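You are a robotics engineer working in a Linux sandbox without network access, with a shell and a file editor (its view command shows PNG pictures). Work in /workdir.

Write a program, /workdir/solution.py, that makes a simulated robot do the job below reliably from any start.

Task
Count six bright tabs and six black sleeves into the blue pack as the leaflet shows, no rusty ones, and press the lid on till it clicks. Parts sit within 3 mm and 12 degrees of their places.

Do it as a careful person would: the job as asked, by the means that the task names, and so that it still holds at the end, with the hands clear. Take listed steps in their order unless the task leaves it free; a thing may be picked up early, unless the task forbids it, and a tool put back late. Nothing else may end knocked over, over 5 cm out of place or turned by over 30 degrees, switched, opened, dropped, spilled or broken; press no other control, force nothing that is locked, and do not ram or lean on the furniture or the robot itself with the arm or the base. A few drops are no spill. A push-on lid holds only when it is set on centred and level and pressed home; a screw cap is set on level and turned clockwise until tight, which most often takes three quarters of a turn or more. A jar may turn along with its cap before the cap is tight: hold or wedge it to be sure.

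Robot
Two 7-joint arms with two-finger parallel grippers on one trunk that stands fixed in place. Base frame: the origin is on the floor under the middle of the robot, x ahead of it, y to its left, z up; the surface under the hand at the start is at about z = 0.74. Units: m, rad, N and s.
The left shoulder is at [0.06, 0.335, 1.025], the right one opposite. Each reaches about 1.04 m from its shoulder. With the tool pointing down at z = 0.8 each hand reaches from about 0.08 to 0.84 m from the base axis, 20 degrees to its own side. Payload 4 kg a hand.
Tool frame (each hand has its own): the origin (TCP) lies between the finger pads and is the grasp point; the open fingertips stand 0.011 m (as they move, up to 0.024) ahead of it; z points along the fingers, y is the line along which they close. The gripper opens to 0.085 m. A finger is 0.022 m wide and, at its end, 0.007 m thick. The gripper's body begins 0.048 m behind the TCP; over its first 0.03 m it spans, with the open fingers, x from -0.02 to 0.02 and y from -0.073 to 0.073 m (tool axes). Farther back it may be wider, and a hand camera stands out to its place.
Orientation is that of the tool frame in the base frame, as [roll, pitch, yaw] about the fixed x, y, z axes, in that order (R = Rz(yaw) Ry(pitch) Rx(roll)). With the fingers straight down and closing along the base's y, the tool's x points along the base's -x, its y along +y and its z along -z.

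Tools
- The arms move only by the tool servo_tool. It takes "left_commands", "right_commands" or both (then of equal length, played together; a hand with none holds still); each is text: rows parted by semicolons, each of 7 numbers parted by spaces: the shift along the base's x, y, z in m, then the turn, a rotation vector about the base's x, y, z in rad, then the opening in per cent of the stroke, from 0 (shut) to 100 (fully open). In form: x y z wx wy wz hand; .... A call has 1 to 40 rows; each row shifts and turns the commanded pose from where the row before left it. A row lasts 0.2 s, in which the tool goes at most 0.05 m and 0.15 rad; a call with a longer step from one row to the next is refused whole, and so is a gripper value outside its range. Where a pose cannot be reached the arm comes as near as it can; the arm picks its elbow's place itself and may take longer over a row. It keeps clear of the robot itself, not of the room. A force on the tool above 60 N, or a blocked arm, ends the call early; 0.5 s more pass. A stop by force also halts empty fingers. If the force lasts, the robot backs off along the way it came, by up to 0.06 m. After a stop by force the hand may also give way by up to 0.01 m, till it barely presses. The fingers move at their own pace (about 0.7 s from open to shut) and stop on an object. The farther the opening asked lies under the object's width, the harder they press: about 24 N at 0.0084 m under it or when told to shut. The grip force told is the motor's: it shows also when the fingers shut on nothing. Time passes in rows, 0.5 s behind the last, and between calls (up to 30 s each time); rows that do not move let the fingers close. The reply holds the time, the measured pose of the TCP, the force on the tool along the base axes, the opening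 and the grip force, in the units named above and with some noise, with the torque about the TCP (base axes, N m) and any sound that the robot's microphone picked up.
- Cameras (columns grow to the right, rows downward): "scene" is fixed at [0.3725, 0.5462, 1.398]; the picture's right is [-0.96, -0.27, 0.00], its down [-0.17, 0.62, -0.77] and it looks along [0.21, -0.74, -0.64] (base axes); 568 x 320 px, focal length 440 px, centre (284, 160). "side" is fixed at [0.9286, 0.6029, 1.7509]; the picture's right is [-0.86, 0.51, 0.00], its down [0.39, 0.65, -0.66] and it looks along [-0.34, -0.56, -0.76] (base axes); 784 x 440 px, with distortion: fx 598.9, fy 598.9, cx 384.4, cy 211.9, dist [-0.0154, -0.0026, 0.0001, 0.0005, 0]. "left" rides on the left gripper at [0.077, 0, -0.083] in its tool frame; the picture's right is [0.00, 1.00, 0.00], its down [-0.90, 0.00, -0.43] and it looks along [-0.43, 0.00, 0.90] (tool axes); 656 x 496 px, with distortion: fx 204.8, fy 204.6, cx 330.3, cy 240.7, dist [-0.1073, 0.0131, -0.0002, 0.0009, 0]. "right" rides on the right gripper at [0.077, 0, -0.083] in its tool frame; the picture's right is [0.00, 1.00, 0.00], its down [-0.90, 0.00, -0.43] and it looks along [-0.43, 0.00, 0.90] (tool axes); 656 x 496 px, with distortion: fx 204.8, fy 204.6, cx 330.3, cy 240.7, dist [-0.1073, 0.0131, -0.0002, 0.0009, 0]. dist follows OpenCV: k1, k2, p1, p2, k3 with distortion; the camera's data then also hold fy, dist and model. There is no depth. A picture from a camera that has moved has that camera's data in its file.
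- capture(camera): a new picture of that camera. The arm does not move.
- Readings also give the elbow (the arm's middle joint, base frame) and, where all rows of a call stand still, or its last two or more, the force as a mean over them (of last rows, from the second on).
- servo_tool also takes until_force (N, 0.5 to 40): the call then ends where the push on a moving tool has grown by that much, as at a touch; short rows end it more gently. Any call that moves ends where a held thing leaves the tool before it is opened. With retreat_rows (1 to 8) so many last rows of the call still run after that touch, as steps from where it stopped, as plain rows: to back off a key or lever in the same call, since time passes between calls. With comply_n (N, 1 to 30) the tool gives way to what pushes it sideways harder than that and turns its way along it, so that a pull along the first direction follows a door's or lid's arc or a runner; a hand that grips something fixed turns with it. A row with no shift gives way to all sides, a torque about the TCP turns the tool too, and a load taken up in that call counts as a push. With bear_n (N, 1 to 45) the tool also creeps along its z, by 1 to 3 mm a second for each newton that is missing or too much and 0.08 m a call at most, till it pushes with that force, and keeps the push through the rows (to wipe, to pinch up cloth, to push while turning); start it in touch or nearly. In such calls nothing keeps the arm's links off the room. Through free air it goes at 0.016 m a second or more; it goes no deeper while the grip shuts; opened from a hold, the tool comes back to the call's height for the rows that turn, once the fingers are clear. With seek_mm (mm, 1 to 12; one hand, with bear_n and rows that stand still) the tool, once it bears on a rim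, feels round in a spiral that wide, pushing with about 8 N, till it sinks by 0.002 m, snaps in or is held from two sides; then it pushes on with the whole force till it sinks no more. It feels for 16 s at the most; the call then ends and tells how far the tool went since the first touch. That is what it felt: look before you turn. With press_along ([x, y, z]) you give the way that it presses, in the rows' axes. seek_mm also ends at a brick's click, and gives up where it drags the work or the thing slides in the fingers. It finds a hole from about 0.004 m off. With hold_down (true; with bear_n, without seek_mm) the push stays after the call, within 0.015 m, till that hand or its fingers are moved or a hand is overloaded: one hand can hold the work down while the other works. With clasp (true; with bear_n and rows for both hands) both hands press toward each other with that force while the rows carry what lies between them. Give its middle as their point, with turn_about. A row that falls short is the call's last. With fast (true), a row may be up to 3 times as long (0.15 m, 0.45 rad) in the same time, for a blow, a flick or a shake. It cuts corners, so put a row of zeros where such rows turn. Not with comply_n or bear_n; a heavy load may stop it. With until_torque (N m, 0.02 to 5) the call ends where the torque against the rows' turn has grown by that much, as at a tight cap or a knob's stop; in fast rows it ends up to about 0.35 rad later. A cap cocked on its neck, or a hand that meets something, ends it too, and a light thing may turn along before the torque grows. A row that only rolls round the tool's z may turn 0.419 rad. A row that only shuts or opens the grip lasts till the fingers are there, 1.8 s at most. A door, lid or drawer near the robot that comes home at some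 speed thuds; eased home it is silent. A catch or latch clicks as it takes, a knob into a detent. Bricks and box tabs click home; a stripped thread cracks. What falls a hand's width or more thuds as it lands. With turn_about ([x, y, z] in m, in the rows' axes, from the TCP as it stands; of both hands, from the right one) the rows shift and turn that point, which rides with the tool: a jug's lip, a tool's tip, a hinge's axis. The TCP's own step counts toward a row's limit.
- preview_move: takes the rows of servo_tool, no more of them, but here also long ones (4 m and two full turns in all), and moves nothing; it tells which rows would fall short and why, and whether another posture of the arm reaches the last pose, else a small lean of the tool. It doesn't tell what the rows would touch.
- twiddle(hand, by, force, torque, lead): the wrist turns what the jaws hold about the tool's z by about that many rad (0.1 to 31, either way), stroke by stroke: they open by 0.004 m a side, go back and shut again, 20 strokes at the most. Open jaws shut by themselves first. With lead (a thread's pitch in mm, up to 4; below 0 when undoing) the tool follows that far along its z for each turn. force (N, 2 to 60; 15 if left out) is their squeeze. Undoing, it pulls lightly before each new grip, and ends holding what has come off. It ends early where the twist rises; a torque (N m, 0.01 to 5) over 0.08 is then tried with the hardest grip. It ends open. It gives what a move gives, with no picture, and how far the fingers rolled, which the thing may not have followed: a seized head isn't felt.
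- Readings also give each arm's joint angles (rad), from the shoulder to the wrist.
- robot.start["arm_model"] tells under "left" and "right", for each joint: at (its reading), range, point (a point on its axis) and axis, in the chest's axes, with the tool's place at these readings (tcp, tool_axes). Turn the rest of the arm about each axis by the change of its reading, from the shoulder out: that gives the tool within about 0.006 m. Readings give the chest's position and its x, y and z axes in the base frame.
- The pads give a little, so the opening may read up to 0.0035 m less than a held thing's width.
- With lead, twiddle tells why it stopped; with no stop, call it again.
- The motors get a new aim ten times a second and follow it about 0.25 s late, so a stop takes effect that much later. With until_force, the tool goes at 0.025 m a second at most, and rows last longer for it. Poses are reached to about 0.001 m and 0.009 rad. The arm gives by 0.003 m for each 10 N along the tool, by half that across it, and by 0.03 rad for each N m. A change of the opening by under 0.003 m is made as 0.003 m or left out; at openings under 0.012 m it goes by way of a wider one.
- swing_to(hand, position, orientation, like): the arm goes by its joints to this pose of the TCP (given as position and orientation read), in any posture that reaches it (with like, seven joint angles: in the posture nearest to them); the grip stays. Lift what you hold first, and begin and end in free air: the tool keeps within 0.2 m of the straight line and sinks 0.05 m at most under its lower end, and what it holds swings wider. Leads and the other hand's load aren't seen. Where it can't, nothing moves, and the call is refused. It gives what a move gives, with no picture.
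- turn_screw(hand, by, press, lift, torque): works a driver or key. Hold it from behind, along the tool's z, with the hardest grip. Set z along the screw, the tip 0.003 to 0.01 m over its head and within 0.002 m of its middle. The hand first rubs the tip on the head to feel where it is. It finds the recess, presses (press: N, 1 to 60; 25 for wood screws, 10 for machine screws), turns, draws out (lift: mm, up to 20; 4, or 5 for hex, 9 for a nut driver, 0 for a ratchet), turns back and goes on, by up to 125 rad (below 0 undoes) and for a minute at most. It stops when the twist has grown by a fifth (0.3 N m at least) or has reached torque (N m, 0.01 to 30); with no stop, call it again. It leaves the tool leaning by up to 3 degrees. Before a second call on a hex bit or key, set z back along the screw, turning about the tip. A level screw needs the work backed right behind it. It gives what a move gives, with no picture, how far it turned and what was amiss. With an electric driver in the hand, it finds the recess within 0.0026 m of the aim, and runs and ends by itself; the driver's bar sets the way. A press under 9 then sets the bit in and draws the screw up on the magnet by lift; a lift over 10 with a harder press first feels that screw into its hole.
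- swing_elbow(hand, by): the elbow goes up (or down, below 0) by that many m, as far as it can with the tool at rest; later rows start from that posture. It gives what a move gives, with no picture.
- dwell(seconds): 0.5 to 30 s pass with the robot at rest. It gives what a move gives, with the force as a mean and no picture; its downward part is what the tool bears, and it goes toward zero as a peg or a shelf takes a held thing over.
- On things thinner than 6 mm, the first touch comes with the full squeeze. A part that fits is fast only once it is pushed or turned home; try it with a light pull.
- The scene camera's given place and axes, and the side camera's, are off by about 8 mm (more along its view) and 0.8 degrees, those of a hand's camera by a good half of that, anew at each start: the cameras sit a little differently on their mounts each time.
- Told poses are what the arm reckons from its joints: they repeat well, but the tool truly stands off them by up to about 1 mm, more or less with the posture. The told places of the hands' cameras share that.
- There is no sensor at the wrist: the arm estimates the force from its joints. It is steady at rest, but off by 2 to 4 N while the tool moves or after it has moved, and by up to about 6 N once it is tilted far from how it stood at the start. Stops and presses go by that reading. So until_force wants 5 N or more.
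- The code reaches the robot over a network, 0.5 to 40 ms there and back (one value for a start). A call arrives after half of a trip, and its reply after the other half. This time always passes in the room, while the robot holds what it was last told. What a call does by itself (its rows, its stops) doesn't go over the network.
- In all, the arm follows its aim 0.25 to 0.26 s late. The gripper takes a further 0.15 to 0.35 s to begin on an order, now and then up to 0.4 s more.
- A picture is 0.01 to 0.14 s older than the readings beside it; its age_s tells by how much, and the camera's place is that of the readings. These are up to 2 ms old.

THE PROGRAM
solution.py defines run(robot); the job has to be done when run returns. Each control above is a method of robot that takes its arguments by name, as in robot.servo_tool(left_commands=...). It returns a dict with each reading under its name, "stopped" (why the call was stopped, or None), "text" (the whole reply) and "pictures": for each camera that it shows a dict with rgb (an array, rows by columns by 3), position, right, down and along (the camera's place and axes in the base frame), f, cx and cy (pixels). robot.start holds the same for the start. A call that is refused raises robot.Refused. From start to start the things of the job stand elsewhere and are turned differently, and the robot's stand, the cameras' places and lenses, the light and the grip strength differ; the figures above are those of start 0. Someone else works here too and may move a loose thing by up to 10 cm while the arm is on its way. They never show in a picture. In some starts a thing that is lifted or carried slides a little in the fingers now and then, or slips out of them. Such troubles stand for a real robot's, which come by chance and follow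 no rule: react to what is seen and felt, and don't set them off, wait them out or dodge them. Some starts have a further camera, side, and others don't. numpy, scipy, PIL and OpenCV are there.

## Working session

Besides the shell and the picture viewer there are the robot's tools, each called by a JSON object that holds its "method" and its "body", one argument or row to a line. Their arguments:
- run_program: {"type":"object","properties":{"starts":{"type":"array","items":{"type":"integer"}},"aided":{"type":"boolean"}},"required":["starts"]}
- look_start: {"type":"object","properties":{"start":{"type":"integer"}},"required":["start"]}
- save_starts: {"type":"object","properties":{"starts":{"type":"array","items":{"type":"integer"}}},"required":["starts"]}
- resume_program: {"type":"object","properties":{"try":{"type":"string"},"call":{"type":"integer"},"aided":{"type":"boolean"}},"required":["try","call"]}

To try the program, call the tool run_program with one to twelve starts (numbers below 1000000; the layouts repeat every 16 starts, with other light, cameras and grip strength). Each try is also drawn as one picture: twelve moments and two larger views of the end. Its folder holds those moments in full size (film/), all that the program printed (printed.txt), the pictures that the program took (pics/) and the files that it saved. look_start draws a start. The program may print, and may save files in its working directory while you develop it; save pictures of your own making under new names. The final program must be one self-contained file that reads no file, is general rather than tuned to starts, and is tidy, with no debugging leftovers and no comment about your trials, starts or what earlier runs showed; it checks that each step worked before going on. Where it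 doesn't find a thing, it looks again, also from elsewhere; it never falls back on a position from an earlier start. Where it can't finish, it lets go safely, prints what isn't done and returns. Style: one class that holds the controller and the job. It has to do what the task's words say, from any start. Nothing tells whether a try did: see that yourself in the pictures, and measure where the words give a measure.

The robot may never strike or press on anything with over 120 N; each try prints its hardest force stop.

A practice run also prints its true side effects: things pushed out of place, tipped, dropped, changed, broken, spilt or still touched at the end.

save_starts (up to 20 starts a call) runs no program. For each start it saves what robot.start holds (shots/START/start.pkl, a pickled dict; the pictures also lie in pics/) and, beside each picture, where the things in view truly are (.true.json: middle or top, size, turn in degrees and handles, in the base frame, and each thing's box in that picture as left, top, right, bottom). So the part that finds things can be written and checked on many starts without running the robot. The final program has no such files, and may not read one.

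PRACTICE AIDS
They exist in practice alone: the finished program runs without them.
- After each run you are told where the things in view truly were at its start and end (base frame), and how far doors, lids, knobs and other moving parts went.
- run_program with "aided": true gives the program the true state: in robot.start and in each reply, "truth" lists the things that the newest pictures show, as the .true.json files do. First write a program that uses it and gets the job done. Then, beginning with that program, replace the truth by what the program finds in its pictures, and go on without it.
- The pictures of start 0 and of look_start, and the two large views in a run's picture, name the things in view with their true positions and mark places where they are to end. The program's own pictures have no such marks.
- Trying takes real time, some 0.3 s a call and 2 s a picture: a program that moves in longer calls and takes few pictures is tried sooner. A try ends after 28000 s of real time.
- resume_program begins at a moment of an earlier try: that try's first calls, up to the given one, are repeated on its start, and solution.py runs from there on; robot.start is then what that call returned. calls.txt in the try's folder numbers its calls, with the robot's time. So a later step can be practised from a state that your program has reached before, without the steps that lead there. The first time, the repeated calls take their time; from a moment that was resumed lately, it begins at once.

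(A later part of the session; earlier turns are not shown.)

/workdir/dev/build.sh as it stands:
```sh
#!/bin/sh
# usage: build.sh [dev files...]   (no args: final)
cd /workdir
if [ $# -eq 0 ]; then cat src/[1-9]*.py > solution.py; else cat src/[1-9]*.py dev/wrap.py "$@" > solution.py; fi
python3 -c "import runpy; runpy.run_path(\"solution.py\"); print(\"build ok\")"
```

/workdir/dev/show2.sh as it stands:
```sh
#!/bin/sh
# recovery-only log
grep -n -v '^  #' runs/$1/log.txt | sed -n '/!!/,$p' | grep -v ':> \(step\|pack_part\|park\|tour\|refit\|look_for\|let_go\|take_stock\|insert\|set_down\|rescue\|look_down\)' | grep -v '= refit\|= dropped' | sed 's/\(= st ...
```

{"method": "run_program", "body": {
  "starts": [77,78,79,80,85,86,87,88],
  "aided": true
}}

```text
start 77: the program ran to its end; ended at 522 s after 327 calls; force stops 0; side effects: none; picture: runs/040_start77/film.png
truly, at the start (base frame, m): black plastic sleeve middle [0.754, 0.088, 0.759], turned 129.0 degrees; black plastic sleeve middle [0.518, 0.024, 0.75], turned -90.0 degrees; black plastic sleeve middle [0.591, 0.09, 0.759], turned -39.0 degrees; black plastic sleeve middle [0.781, -0.238, 0.759], turned -12.0 degrees; black plastic sleeve middle [0.616, -0.206, 0.759], turned 94.0 degrees; black plastic sleeve middle [0.563, -0.173, 0.75], turned -64.0 degrees; clear pack lid middle [0.773, -0.097, 0.765], turned -105.0 degrees; blue pack middle [0.637, -0.005, 0.755], turned -84.0 degrees; counting work board middle [0.667, -0.001, 0.75], turned -84.0 degrees
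truly, at the end (base frame, m): bright steel tab middle [0.65, 0.008, 0.765], turned -83.0 degrees; black plastic sleeve middle [0.754, 0.088, 0.759], turned 129.0 degrees; bright steel tab middle [0.648, 0.032, 0.765], turned -84.0 degrees; black plastic sleeve middle [0.518, 0.024, 0.75], turned -90.0 degrees; bright steel tab middle [0.645, 0.056, 0.765], turned -83.0 degrees; black plastic sleeve middle [0.591, 0.09, 0.759], turned -39.0 degrees; black plastic sleeve middle [0.781, -0.238, 0.759], turned -12.0 degrees; bright steel tab middle [0.656, -0.038, 0.765], turned -83.0 degrees; bright steel tab middle [0.653, -0.015, 0.765], turned -83.0 degrees; black plastic sleeve middle [0.616, -0.206, 0.759], turned 94.0 degrees; black plastic sleeve middle [0.563, -0.173, 0.75], turned -64.0 degrees; bright steel tab middle [0.658, -0.061, 0.765], turned -84.0 degrees; clear pack lid middle [0.773, -0.097, 0.765], turned -105.0 degrees; rusty reject tab middle [0.613, 0.161, 0.764], turned -84.0 degrees; rusty reject tab middle [0.699, -0.148, 0.764], turned -84.0 degrees; blue pack middle [0.637, -0.004, 0.755], turned -83.0 degrees
Setback: dropped on purpose.
Setback: dropped on purpose.
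Done: six tabs and six sleeves are packed, and the lid clicked.
cpu 55

start 78: the program ran to its end; ended at 1857 s after 1077 calls; force stops 0; side effects: none; picture: runs/040_start78/film.png
truly, at the start (base frame, m): black plastic sleeve middle [0.52, 0.233, 0.75], turned -85.0 degrees; black plastic sleeve middle [0.523, 0.2, 0.759], turned 135.0 degrees; black plastic sleeve middle [0.546, -0.158, 0.759], turned 28.0 degrees; black plastic sleeve middle [0.567, -0.359, 0.75], turned -67.0 degrees; bright steel tab middle [0.566, -0.227, 0.764], turned -93.0 degrees; bright steel tab middle [0.564, -0.263, 0.764], turned -93.0 degrees; black plastic sleeve middle [0.707, -0.06, 0.759], turned 169.0 degrees; black plastic sleeve middle [0.68, 0.042, 0.759], turned 39.0 degrees; bright steel tab middle [0.613, -0.283, 0.764], turned -93.0 degrees; clear pack lid middle [0.511, 0.022, 0.765], turned 88.0 degrees; blue pack middle [0.579, -0.06, 0.755], turned -93.0 degrees; rusty reject tab middle [0.616, -0.211, 0.764], turned -93.0 degrees; counting work board middle [0.608, -0.062, 0.75], turned -93.0 degrees; counted pack leaflet middle [0.844, -0.051, 0.873], turned -92.0 degrees
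truly, at the end (base frame, m): bright steel tab middle [0.593, -0.074, 0.765], turned -92.0 degrees; black plastic sleeve middle [0.52, 0.233, 0.75], turned -85.0 degrees; bright steel tab middle [0.594, -0.051, 0.765], turned -93.0 degrees; black plastic sleeve middle [0.523, 0.2, 0.759], turned 135.0 degrees; bright steel tab middle [0.595, -0.026, 0.765], turned -93.0 degrees; black plastic sleeve middle [0.546, -0.158, 0.759], turned 28.0 degrees; black plastic sleeve middle [0.567, -0.359, 0.75], turned -67.0 degrees; bright steel tab middle [0.605, -0.11, 0.757], turned 177.0 degrees; bright steel tab middle [0.591, -0.098, 0.765], turned -93.0 degrees; black plastic sleeve middle [0.707, -0.06, 0.759], turned 169.0 degrees; black plastic sleeve middle [0.68, 0.042, 0.759], turned 39.0 degrees; bright steel tab middle [0.591, -0.12, 0.765], turned -93.0 degrees; clear pack lid middle [0.434, -0.052, 0.756], turned 87.0 degrees; rusty reject tab middle [0.616, -0.211, 0.764], turned -93.0 degrees; rusty reject tab middle [0.581, 0.107, 0.764], turned -93.0 degrees; blue pack middle [0.58, -0.062, 0.755], turned -93.0 degrees
Setback: dropped on purpose.
Setback: dropped on purpose.
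Setback: no bright tab was found within reach.
Setback: the fingers found nothing.
Setback: the fingers found nothing.
Setback: the fingers found nothing.
Setback: the fingers found nothing.
Setback: the fingers found nothing.
Setback: the fingers found nothing.
Not done: 1 tabs and 6 sleeves are missing from the pack, and the lid isn't pressed on.
cpu 346

start 79: the program ran to its end; ended at 868 s after 574 calls; force stops 0; side effects: none; picture: runs/040_start79/film.png
truly, at the start (base frame, m): bright steel tab middle [0.582, 0.148, 0.764], turned -90.0 degrees; black plastic sleeve middle [0.656, 0.191, 0.75], turned 158.0 degrees; black plastic sleeve middle [0.541, 0.003, 0.759], turned -5.0 degrees; black plastic sleeve middle [0.676, -0.081, 0.759], turned 92.0 degrees; black plastic sleeve middle [0.581, -0.373, 0.744], turned -155.0 degrees; black plastic sleeve middle [0.481, -0.135, 0.75], turned 153.0 degrees; black plastic sleeve middle [0.74, 0.012, 0.75], turned -20.0 degrees; clear pack lid middle [0.705, -0.21, 0.765], turned -113.0 degrees; blue pack middle [0.585, -0.091, 0.755], turned -90.0 degrees; counting work board middle [0.615, -0.091, 0.75], turned -90.0 degrees
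truly, at the end (base frame, m): bright steel tab middle [0.597, -0.055, 0.765], turned -90.0 degrees; black plastic sleeve middle [0.656, 0.191, 0.75], turned 158.0 degrees; bright steel tab middle [0.598, -0.078, 0.765], turned -90.0 degrees; black plastic sleeve middle [0.541, 0.003, 0.759], turned -5.0 degrees; bright steel tab middle [0.599, -0.031, 0.765], turned 89.0 degrees; black plastic sleeve middle [0.676, -0.081, 0.759], turned 92.0 degrees; black plastic sleeve middle [0.581, -0.373, 0.744], turned -155.0 degrees; bright steel tab middle [0.584, -0.222, 0.76], turned -90.0 degrees; bright steel tab middle [0.598, -0.102, 0.765], turned -90.0 degrees; black plastic sleeve middle [0.481, -0.135, 0.75], turned 153.0 degrees; black plastic sleeve middle [0.74, 0.012, 0.75], turned -20.0 degrees; bright steel tab middle [0.598, -0.125, 0.765], turned -90.0 degrees; clear pack lid middle [0.441, 0.061, 0.756], turned -90.0 degrees; rusty reject tab middle [0.629, -0.24, 0.764], turned -90.0 degrees; rusty reject tab middle [0.582, 0.076, 0.764], turned -90.0 degrees; blue pack middle [0.584, -0.09, 0.755], turned -90.0 degrees
Setback: dropped on purpose.
Setback: dropped on purpose.
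Setback: the fingers met something on their way down.
Setback: the fingers met something on their way down.
Setback: a part slipped from the fingers.
Setback: no bright tab was found within reach.
Setback: no bright tab was found within reach.
Setback: no bright tab was found within reach.
Setback: no bright tab was found within reach.
Not done: 1 tabs and 6 sleeves are missing from the pack, and the lid isn't pressed on.
cpu 103

start 80: the program ran to its end; ended at 790 s after 424 calls; force stops 0; side effects: none; picture: runs/040_start80/film.png
truly, at the start (base frame, m): bright steel tab middle [0.616, 0.158, 0.764], turned -93.0 degrees; black plastic sleeve middle [0.746, 0.126, 0.759], turned 126.0 degrees; bright steel tab middle [0.61, 0.051, 0.764], turned -93.0 degrees; black plastic sleeve middle [0.511, -0.006, 0.75], turned -22.0 degrees; bright steel tab middle [0.663, 0.102, 0.764], turned -93.0 degrees; black plastic sleeve middle [0.579, 0.149, 0.759], turned -87.0 degrees; black plastic sleeve middle [0.761, -0.034, 0.75], turned -63.0 degrees; black plastic sleeve middle [0.56, -0.292, 0.759], turned -106.0 degrees; black plastic sleeve middle [0.524, -0.158, 0.759], turned -37.0 degrees; clear pack lid middle [0.715, -0.155, 0.765], turned -112.0 degrees; rusty reject tab middle [0.612, 0.086, 0.764], turned -93.0 degrees; blue pack middle [0.607, -0.081, 0.755], turned -93.0 degrees; counting work board middle [0.637, -0.082, 0.75], turned -93.0 degrees
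truly, at the end (base frame, m): bright steel tab middle [0.623, -0.046, 0.765], turned -93.0 degrees; black plastic sleeve middle [0.746, 0.126, 0.759], turned 126.0 degrees; bright steel tab middle [0.624, -0.021, 0.765], turned -94.0 degrees; black plastic sleeve middle [0.511, -0.006, 0.75], turned -22.0 degrees; bright steel tab middle [0.619, -0.116, 0.765], turned -93.0 degrees; black plastic sleeve middle [0.579, 0.149, 0.759], turned -87.0 degrees; black plastic sleeve middle [0.761, -0.034, 0.75], turned -63.0 degrees; bright steel tab middle [0.62, -0.092, 0.765], turned -94.0 degrees; bright steel tab middle [0.617, -0.139, 0.765], turned -93.0 degrees; black plastic sleeve middle [0.56, -0.292, 0.759], turned -106.0 degrees; black plastic sleeve middle [0.524, -0.158, 0.759], turned -36.0 degrees; bright steel tab middle [0.622, -0.069, 0.765], turned 87.0 degrees; clear pack lid middle [0.715, -0.155, 0.765], turned -112.0 degrees; rusty reject tab middle [0.643, -0.232, 0.764], turned -93.0 degrees; rusty reject tab middle [0.612, 0.086, 0.764], turned -93.0 degrees; blue pack middle [0.607, -0.079, 0.755], turned -93.0 degrees
Setback: dropped on purpose.
Setback: dropped on purpose.
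Done: six tabs and six sleeves are packed, and the lid clicked.
cpu 120

start 85: the program ran to its end; ended at 786 s after 534 calls; force stops 1, the hardest at 60 N; side effects: none; picture: runs/040_start85/film.png
truly, at the start (base frame, m): black plastic sleeve middle [0.572, 0.193, 0.75], turned 83.0 degrees; black plastic sleeve middle [0.599, 0.083, 0.759], turned 120.0 degrees; black plastic sleeve middle [0.829, 0.132, 0.75], turned -53.0 degrees; black plastic sleeve middle [0.635, -0.179, 0.759], turned 126.0 degrees; black plastic sleeve middle [0.774, -0.234, 0.759], turned 84.0 degrees; black plastic sleeve middle [0.585, -0.038, 0.75], turned 4.0 degrees; clear pack lid middle [0.774, -0.001, 0.765], turned -87.0 degrees; blue pack middle [0.682, -0.005, 0.755], turned -87.0 degrees; counting work board middle [0.712, -0.004, 0.75], turned -87.0 degrees
truly, at the end (base frame, m): bright steel tab middle [0.697, 0.008, 0.765], turned -87.0 degrees; black plastic sleeve middle [0.572, 0.193, 0.75], turned 83.0 degrees; bright steel tab middle [0.696, 0.031, 0.765], turned -88.0 degrees; black plastic sleeve middle [0.599, 0.083, 0.759], turned 120.0 degrees; bright steel tab middle [0.695, 0.054, 0.765], turned -88.0 degrees; black plastic sleeve middle [0.829, 0.132, 0.75], turned -53.0 degrees; black plastic sleeve middle [0.635, -0.179, 0.759], turned 126.0 degrees; bright steel tab middle [0.7, -0.063, 0.765], turned -88.0 degrees; bright steel tab middle [0.698, -0.016, 0.765], turned 92.0 degrees; black plastic sleeve middle [0.774, -0.234, 0.759], turned 84.0 degrees; black plastic sleeve middle [0.585, -0.038, 0.75], turned 4.0 degrees; bright steel tab middle [0.698, -0.039, 0.765], turned -88.0 degrees; clear pack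 lid middle [0.774, -0.001, 0.765], turned -87.0 degrees; rusty reject tab middle [0.669, 0.161, 0.764], turned -87.0 degrees; rusty reject tab middle [0.733, -0.152, 0.764], turned -87.0 degrees
Setback: dropped on purpose.
Setback: dropped on purpose.
Setback: the fingers found nothing.
Setback: the fingers found nothing.
Setback: the fingers caught on something.
Done: six tabs and six sleeves are packed, and the lid clicked.
cpu 81

start 86: the program ran to its end; ended at 1376 s after 739 calls; force stops 0; side effects: none; picture: runs/040_start86/film.png
truly, at the start (base frame, m): black plastic sleeve middle [0.781, -0.176, 0.75], turned 78.0 degrees; bright steel tab middle [0.615, 0.012, 0.764], turned -93.0 degrees; black plastic sleeve middle [0.559, 0.021, 0.759], turned 125.0 degrees; black plastic sleeve middle [0.733, 0.104, 0.759], turned -19.0 degrees; black plastic sleeve middle [0.577, 0.044, 0.759], turned -38.0 degrees; bright steel tab middle [0.597, -0.285, 0.764], turned -93.0 degrees; bright steel tab middle [0.595, -0.321, 0.764], turned -93.0 degrees; black plastic sleeve middle [0.622, -0.024, 0.759], turned 89.0 degrees; black plastic sleeve middle [0.547, -0.049, 0.759], turned -173.0 degrees; bright steel tab middle [0.644, -0.342, 0.764], turned -93.0 degrees; clear pack lid middle [0.745, -0.058, 0.765], turned -87.0 degrees; rusty reject tab middle [0.617, 0.048, 0.764], turned -93.0 degrees; rusty reject tab middle [0.648, -0.27, 0.764], turned -93.0 degrees; blue pack middle [0.612, -0.119, 0.755], turned -93.0 degrees; counting work board middle [0.642, -0.12, 0.75], turned -93.0 degrees
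truly, at the end (base frame, m): bright steel tab middle [0.63, -0.062, 0.765], turned -94.0 degrees; black plastic sleeve middle [0.781, -0.176, 0.75], turned 78.0 degrees; bright steel tab middle [0.623, -0.156, 0.765], turned -93.0 degrees; black plastic sleeve middle [0.559, 0.021, 0.759], turned 125.0 degrees; bright steel tab middle [0.622, -0.18, 0.765], turned -94.0 degrees; black plastic sleeve middle [0.733, 0.104, 0.759], turned -19.0 degrees; black plastic sleeve middle [0.577, 0.044, 0.759], turned -38.0 degrees; bright steel tab middle [0.626, -0.109, 0.765], turned 86.0 degrees; bright steel tab middle [0.627, -0.086, 0.765], turned -94.0 degrees; black plastic sleeve middle [0.622, -0.024, 0.759], turned 89.0 degrees; black plastic sleeve middle [0.547, -0.049, 0.759], turned -173.0 degrees; bright steel tab middle [0.625, -0.133, 0.765], turned -94.0 degrees; clear pack lid middle [0.745, -0.058, 0.765], turned -87.0 degrees; rusty reject tab middle [0.648, -0.27, 0.764], turned -93.0 degrees; blue pack middle [0.612, -0.12, 0.755], turned -94.0 degrees; counting work board middle [0.642, -0.12, 0.75], turned -93.0 degrees
Setback: dropped on purpose.
Setback: dropped on purpose.
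Setback: a part slipped from the fingers.
Setback: a part doesn't go into its place.
Done: six tabs and six sleeves are packed, and the lid clicked.
cpu 213

start 87: the program ran to its end; ended at 479 s after 282 calls; force stops 0; side effects: none; picture: runs/040_start87/film.png
truly, at the start (base frame, m): bright steel tab middle [0.625, 0.154, 0.764], turned -87.0 degrees; black plastic sleeve middle [0.716, -0.181, 0.759], turned 138.0 degrees; black plastic sleeve middle [0.581, 0.122, 0.759], turned -34.0 degrees; bright steel tab middle [0.677, 0.103, 0.764], turned -87.0 degrees; black plastic sleeve middle [0.619, 0.21, 0.75], turned 179.0 degrees; black plastic sleeve middle [0.796, -0.226, 0.75], turned -82.0 degrees; bright steel tab middle [0.644, -0.251, 0.764], turned -87.0 degrees; bright steel tab middle [0.646, -0.287, 0.764], turned -87.0 degrees; black plastic sleeve middle [0.545, -0.014, 0.744], turned 93.0 degrees; black plastic sleeve middle [0.583, -0.322, 0.759], turned 17.0 degrees; bright steel tab middle [0.696, -0.303, 0.764], turned -87.0 degrees; clear pack lid middle [0.756, -0.059, 0.765], turned -106.0 degrees; rusty reject tab middle [0.628, 0.082, 0.764], turned -87.0 degrees; blue pack middle [0.641, -0.084, 0.755], turned -87.0 degrees; rusty reject tab middle [0.693, -0.231, 0.764], turned -87.0 degrees; counting work board middle [0.671, -0.083, 0.75], turned -87.0 degrees
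truly, at the end (base frame, m): bright steel tab middle [0.655, -0.049, 0.765], turned 93.0 degrees; black plastic sleeve middle [0.716, -0.181, 0.759], turned 138.0 degrees; bright steel tab middle [0.654, -0.025, 0.765], turned -87.0 degrees; black plastic sleeve middle [0.581, 0.122, 0.759], turned -34.0 degrees; bright steel tab middle [0.657, -0.095, 0.765], turned -87.0 degrees; black plastic sleeve middle [0.619, 0.21, 0.75], turned 179.0 degrees; black plastic sleeve middle [0.796, -0.226, 0.75], turned -82.0 degrees; bright steel tab middle [0.656, -0.071, 0.765], turned 92.0 degrees; bright steel tab middle [0.658, -0.119, 0.765], turned -87.0 degrees; black plastic sleeve middle [0.545, -0.014, 0.744], turned 93.0 degrees; black plastic sleeve middle [0.583, -0.322, 0.759], turned 17.0 degrees; bright steel tab middle [0.659, -0.142, 0.765], turned -87.0 degrees; clear pack lid middle [0.756, -0.059, 0.765], turned -106.0 degrees; rusty reject tab middle [0.628, 0.082, 0.764], turned -87.0 degrees; rusty reject tab middle [0.693, -0.231, 0.764], turned -87.0 degrees; blue pack middle [0.642, -0.084, 0.755], turned -87.0 degrees
Setback: dropped on purpose.
Setback: dropped on purpose.
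Done: six tabs and six sleeves are packed, and the lid clicked.
cpu 53

start 88: the program ran to its end; ended at 569 s after 374 calls; force stops 0; side effects: none; picture: runs/040_start88/film.png
truly, at the start (base frame, m): black plastic sleeve middle [0.761, 0.214, 0.759], turned -133.0 degrees; black plastic sleeve middle [0.584, 0.213, 0.75], turned 67.0 degrees; black plastic sleeve middle [0.63, -0.209, 0.759], turned -84.0 degrees; black plastic sleeve middle [0.559, -0.284, 0.75], turned 54.0 degrees; black plastic sleeve middle [0.832, -0.049, 0.75], turned -48.0 degrees; black plastic sleeve middle [0.644, -0.328, 0.75], turned 35.0 degrees; clear pack lid middle [0.761, -0.056, 0.765], turned -94.0 degrees; blue pack middle [0.669, -0.05, 0.755], turned -94.0 degrees; counting work board middle [0.699, -0.052, 0.75], turned -94.0 degrees
truly, at the end (base frame, m): bright steel tab middle [0.684, -0.038, 0.765], turned -93.0 degrees; black plastic sleeve middle [0.761, 0.214, 0.759], turned -133.0 degrees; bright steel tab middle [0.683, -0.014, 0.765], turned -94.0 degrees; black plastic sleeve middle [0.584, 0.213, 0.75], turned 67.0 degrees; bright steel tab middle [0.687, 0.01, 0.765], turned -94.0 degrees; black plastic sleeve middle [0.629, -0.212, 0.759], turned -84.0 degrees; black plastic sleeve middle [0.559, -0.284, 0.75], turned 54.0 degrees; bright steel tab middle [0.681, -0.085, 0.765], turned -93.0 degrees; bright steel tab middle [0.68, -0.108, 0.765], turned 86.0 degrees; black plastic sleeve middle [0.832, -0.049, 0.75], turned -48.0 degrees; black plastic sleeve middle [0.644, -0.328, 0.75], turned 35.0 degrees; bright steel tab middle [0.683, -0.062, 0.765], turned -94.0 degrees; clear pack lid middle [0.761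, -0.056, 0.765], turned -94.0 degrees; rusty reject tab middle [0.703, -0.201, 0.764], turned -94.0 degrees; rusty reject tab middle [0.676, 0.117, 0.764], turned -94.0 degrees; blue pack middle [0.669, -0.049, 0.755], turned -94.0 degrees
Setback: dropped on purpose.
Setback: the fingers found nothing.
Setback: a part slipped from the fingers.
Done: six tabs and six sleeves are packed, and the lid clicked.
cpu 73
```

```bash
cd /workdir; sh dev/show2.sh 040_start79 | cut -c1-200 | tail -42; grep -n -i "60 N\|above\|overload" runs/040_start85/log.txt | head -3 | cut -c1-250
```

```text
70:!! step dropped on purpose
116:= stock bRbbbbRb 000000000000 None
132:!! step dropped on purpose
189:!! step the fingers met something on their way down
357:= stock bRbR 001110000000 (140,-26,758,y154 s0.62)
369:= flat None (130,-28,760,y0,t47)
424:!! step a part slipped from the fingers
470:= stock RR 011110000000 (-142,-10,760,y89 s0.74)
484:= flat (-142,-10,760,y-90 s0.40) (-142,-9,760,y-1,t90) > slide left n13 yaw-0 from [-137.  -10.] to [-145.  -47.] [0.1]
505:= flat (-146,-35,760,y-90 s0.41) (-146,-34,760,y-1,t90) > slide left n8 yaw-0 from [-141.  -35.] to [-145.  -47.] [-1.1]
528:= flat (-149,-45,760,y-90 s0.43) (-150,-44,760,y-1,t90)
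529:> pick right cost12.2 lean33/57 (-149,-45,760,y-90 s0.74) [-0.6] [0.4]
562:> make_room no bright tab was found within reach
563:!! step no bright tab was found within reach
610:= stock RR 111110000000 (135,-14,758,y-100 s0.61)
629:> pick right cost0.5 lean0/0 (117,90,765,y-22 s0.86) [-0.3]
634:= lid (117,90,765,y-22 s0.86) (117,92,765,y-22,t0) [1.0]
703:= stock RR 111110000000 (127,-21,758,y178 s0.44)
767:= stock RR 111110000000 (141,-26,758,y159 s0.42)
453:  #355 servo r t=487.7 [0.7041, -0.1645, 0.7858] F [0.7, -0.2, 0.7] gap 0.0 33.9 {'bear_n': 4.5, 'press_along': [0, 0, -1]} stopped in row 7 (right hand): the force on the tool passed its limit at 60 N (the readings are from after the stop) {'sto
454:  #356 servo r t=489.6 [0.7042, -0.1645, 0.8211] F [-0.5, -0.4, -0.4] gap 0.0 33.8   {'stops so far': '1, the hardest at 60 N'}
458:  #357 servo r t=492.3 [0.5384, -0.2211, 0.9231] F [0.3, -0.2, 0.2] gap 0.0 33.8   {'stops so far': '1, the hardest at 60 N'}
```

```bash
cd /workdir && sh dev/show2.sh 040_start78 | cut -c1-170 | tail -62
```

```text
73:!! step dropped on purpose
123:= stock RbbbbRb 000000000000 (-52,-20,774,y178 s1.55)
139:= flat None (-52,-21,775,y-0,t0)
140:> pick right cost4.0 lean0/20 (-52,-20,774,y178 s1.55) [-0.4] [-1.7]
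197:= stock RbbbbRb 000000000000 (58,-85,749,y-180 s3.91)
213:= flat (58,-85,749,y-2 s0.38) (58,-85,749,y270,t90) > slide right n28 yaw178 from [ 59. -86.] to [  40. -108.] [-0.7]
233:= flat (51,-97,749,y-38 s0.41) (51,-97,749,y233,t90) > slide right n19 yaw142 from [ 52. -98.] to [  36. -108.] [-0.1]
254:= flat (37,-103,749,y-66 s0.45) (38,-103,749,y202,t90) > slide right n9 yaw24 from [  38. -103.] to [  40. -108.] [-0.5]
273:= flat (39,-106,749,y-86 s0.45) (39,-106,749,y184,t90) > slide right n12 yaw94 from [  40. -107.] to [  40. -108.] [-0.3]
295:= flat (38,-103,749,y-90 s0.45) (38,-103,749,y180,t90)
296:> pick right cost11.0 lean57/33 (38,-103,749,y-90 s3.91) [-0.5] [0.0]
334:!! step dropped on purpose
420:= stock RbbbRb 000100000000 (-72,-33,760,y-91 s0.28)
432:= flat None 
584:> make_room no bright tab was found within reach
598:= lid (-78,-101,764,y0 s0.67) (-79,-101,765,y181,t0) [0.9]
619:!! step no bright tab was found within reach
664:= stock RR 011111000000 (-34,-66,761,y178 L0.10 s0.39)
677:> pick right cost3.7 lean0/20 (-34,-66,761,y178 L0.10 s0.39) [-0.6]
685:!! step the fingers found nothing
765:= stock RR 011111000000 (-26,-69,764,y-25 L-0.43 s0.28)
782:> pick right cost4.1 lean0/20 (-26,-69,764,y-25 L-0.43 s0.28) [-0.3]
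867:= stock RR 011111000000 (221,15,764,y0 s0.25)
883:> pick right cost3.7 lean0/20 (221,15,764,y0 s0.25) [-0.2]
969:= stock RR 011111000000 (-21,-66,757,y177 L0.99 s0.18)
985:= flat None  > slide right n7 yaw90 from [-21. -70.] to [-21. -93.] [-0.9]
1039:= stock RR 011111000000 (-29,-69,763,y-16 L0.55 s0.36)
1052:> pick right cost3.8 lean0/20 (-29,-69,763,y-16 L0.55 s0.36) [0.3]
1137:= stock RR 011111000000 (51,-1,757,y177 L-0.53 s0.15)
1152:= flat None (46,-1,756,y270,t90) (58,-16,765,y-0,t0) > slide right n7 yaw90 from [54. -0.] to [74. 11.] [-0.1]
1203:= stock RR 011111000000 (-20,-67,757,y175 L0.97 s0.37)
1215:= flat None  > slide right n7 yaw90 from [-21. -71.] to [-21. -94.] [-1.4]
1266:= stock RR 011111000000 (-20,-67,756,y178 L0.98 s0.44)
1278:= flat None  > slide right n7 yaw90 from [-20. -70.] to [-20. -93.] [-1.2]
1330:= stock RR 011111000000 (-22,-68,760,y-7 L0.94 s0.41)
1343:> pick left cost4.0 lean0/20 (-22,-68,760,y-7 L0.94 s0.41) [-0.5]
1398:= stock RR 011111000000 (-16,-70,764,y-25 L-0.55 s0.41)
1411:> pick right cost3.7 lean0/20 (-16,-70,764,y-25 L-0.55 s0.41) [-1.1]
```

```bash
cd /workdir && sed -n 440,456p runs/040_start85/log.txt | cut -c1-220;  sh dev/show2.sh 040_start85 | cut -c1-170 | tail -22; sed -n 183,190p runs/040_start79/log.txt | cut -c1-200; grep -n "= flat\|> slide\|= stock" runs/040_start79/log.txt | sed 's/\(= stock [bR]* [01]*\).*fallen/\1/' | cut -c1-150 | head -12
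```

```text
  #345 servo r t=467.9 [0.7033, -0.1651, 0.8207] F [-0.3, -0.2, -1.3] gap 0.0848 0.1   
  #346 capture right 
  #347 servo r t=470.7 [0.7027, -0.1654, 0.8197] F [-0.1, -1.0, -0.1] gap 0.0848 0.0   
  #348 capture right 
= flat (160.9,-15.7,760.1,y90 L1.00 s0.52) (160.5,-16.0,760,y-1,t90)
> slide right n29 yaw90 from [161. -16.] to [117. -23.]
  #349 servo r t=478.6 [0.7037, -0.1651, 0.8156] F [-0.2, -0.3, -0.5] gap 0.0 33.0   
  #350 servo r t=479.5 [0.7036, -0.1659, 0.8066] F [-0.5, -0.3, -1.5] gap 0.0 33.8   
  #351 servo r t=480.4 [0.7029, -0.1645, 0.8064] F [-0.1, -0.1, -1.1] gap 0.0 34.1   
  #352 servo r t=481.4 [0.7035, -0.1659, 0.8065] F [-0.3, 0.3, -1.0] gap 0.0 33.9   
  #353 servo r t=482.3 [0.7031, -0.1644, 0.8067] F [-0.4, 0.4, -0.9] gap 0.0 33.8   
  #354 servo r t=486.0 [0.7036, -0.1647, 0.7853] F [0.0, 0.6, -1.2] gap 0.0 32.1 {'until_force': 6}  
= left -0.6
  #355 servo r t=487.7 [0.7041, -0.1645, 0.7858] F [0.7, -0.2, 0.7] gap 0.0 33.9 {'bear_n': 4.5, 'press_along': [0, 0, -1]} stopped in row 7 (right hand): the force on the tool passed its limit at 60 N (the readings are 
  #356 servo r t=489.6 [0.7042, -0.1645, 0.8211] F [-0.5, -0.4, -0.4] gap 0.0 33.8   {'stops so far': '1, the hardest at 60 N'}
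!! step the fingers caught on something
> let_go

77:!! step dropped on purpose
131:= stock bRbbbRb 000000000000 (45,-25,763,y-31 L0.99 s3.67)
144:= flat (45,-25,762,y-30 s0.57) (45,-25,762,y60,t90) > slide right n20 yaw-120 from [ 45. -26.] to [ 51. -52.] [-0.8]
166:= flat (49,-49,762,y-86 s0.41) (48,-50,762,y5,t90)
167:> pick right cost9.1 lean57/33 (49,-49,762,y-86 s3.67) [1.0] [-0.7]
207:!! step dropped on purpose
265:= stock bRbbbRb 000100000000 None
279:!! step the fingers found nothing
430:= stock bRbbR 000110000000 (160,-15,760,y89 s2.04)
444:= flat (160,-15,760,y90 s0.52) (160,-16,760,y-1,t90) > slide right n29 yaw90 from [161. -16.] to [117. -23.] [-0.6]
455:!! step the fingers caught on something
512:= stock bRbbR 000110000000 (160,-15,760,y-91 s1.99)
526:= flat (160,-15,760,y90 s0.51) (160,-16,760,y-1,t90) > slide right n33 yaw90 from [160. -16.] to [117. -46.] [-0.8]
545:= flat (141,-36,760,y-170 s0.37) (140,-37,760,y100,t90) > slide right n11 yaw-170 from [141. -37.] to [117. -38.] [-0.5]
566:= flat (120,-38,760,y178 s0.38) (120,-38,760,y88,t90) > slide right n7 yaw-92 from [121. -38.] to [117. -46.] [-1.1]
588:= flat (119,-44,760,y178 s0.40) (119,-44,760,y90,t90)
589:> pick left cost10.0 lean57/33 (119,-44,760,y178 s1.99) [0.8] [-0.2]
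  #140 servo r t=190.6 [0.578, -0.221, 0.8101] F [0.1, -1.6, 0.7] gap 0.0083 0.0   
  #141 servo r t=191.5 [0.5787, -0.2223, 0.8101] F [0.1, -0.6, 0.0] gap 0.0083 0.1   
  #142 servo r t=192.4 [0.5774, -0.2209, 0.8096] F [0.1, -1.4, 0.5] gap 0.0083 0.0   
  #143 servo r t=193.3 [0.5772, -0.2227, 0.8095] F [0.2, -0.8, 0.0] gap 0.0083 0.1   
  #144 servo r t=195.1 [0.5778, -0.2223, 0.8005] F [0.0, -1.0, 0.9] gap 0.0083 0.1 {'until_force': 6} stopped in row 6 (right hand): FORCE 
= left 10.4
!! step the fingers met something on their way down
> let_go
54:= stock bRbbbbRb 000000000000 None
116:= stock bRbbbbRb 000000000000 None
178:= stock bRbbbbRb 000000000000 None
233:= stock bRbbbbRb 000000000000 None
357:= stock bRbR 001110000000 (140.4,-26.4,758.6,y154 L1.00 s0.62)
369:= flat None (130.9,-28.9,760,y0,t47)
409:= flat None (130.9,-28.9,760,y0,t47)
470:= stock RR 011110000000 (-142.2,-10.5,760.1,y89 L1.00 s0.74)
484:= flat (-142.2,-10.0,760.1,y-90 L1.00 s0.40) (-142.3,-9.1,760,y-1,t90)
485:> slide left n13 yaw-0 from [-137.  -10.] to [-145.  -47.]
505:= flat (-146.5,-35.2,760.1,y-90 L1.00 s0.41) (-146.1,-34.1,760,y-1,t90)
506:> slide left n8 yaw-0 from [-141.  -35.] to [-145.  -47.]
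```

```bash
cd /workdir && rm -rf dev/src_040 && cp -r src dev/src_040 && sh dev/build.sh dev/main.py && df -h /workdir | tail -1
```

```text
build ok
/dev/vda        252G   19G   63G  23% /
```

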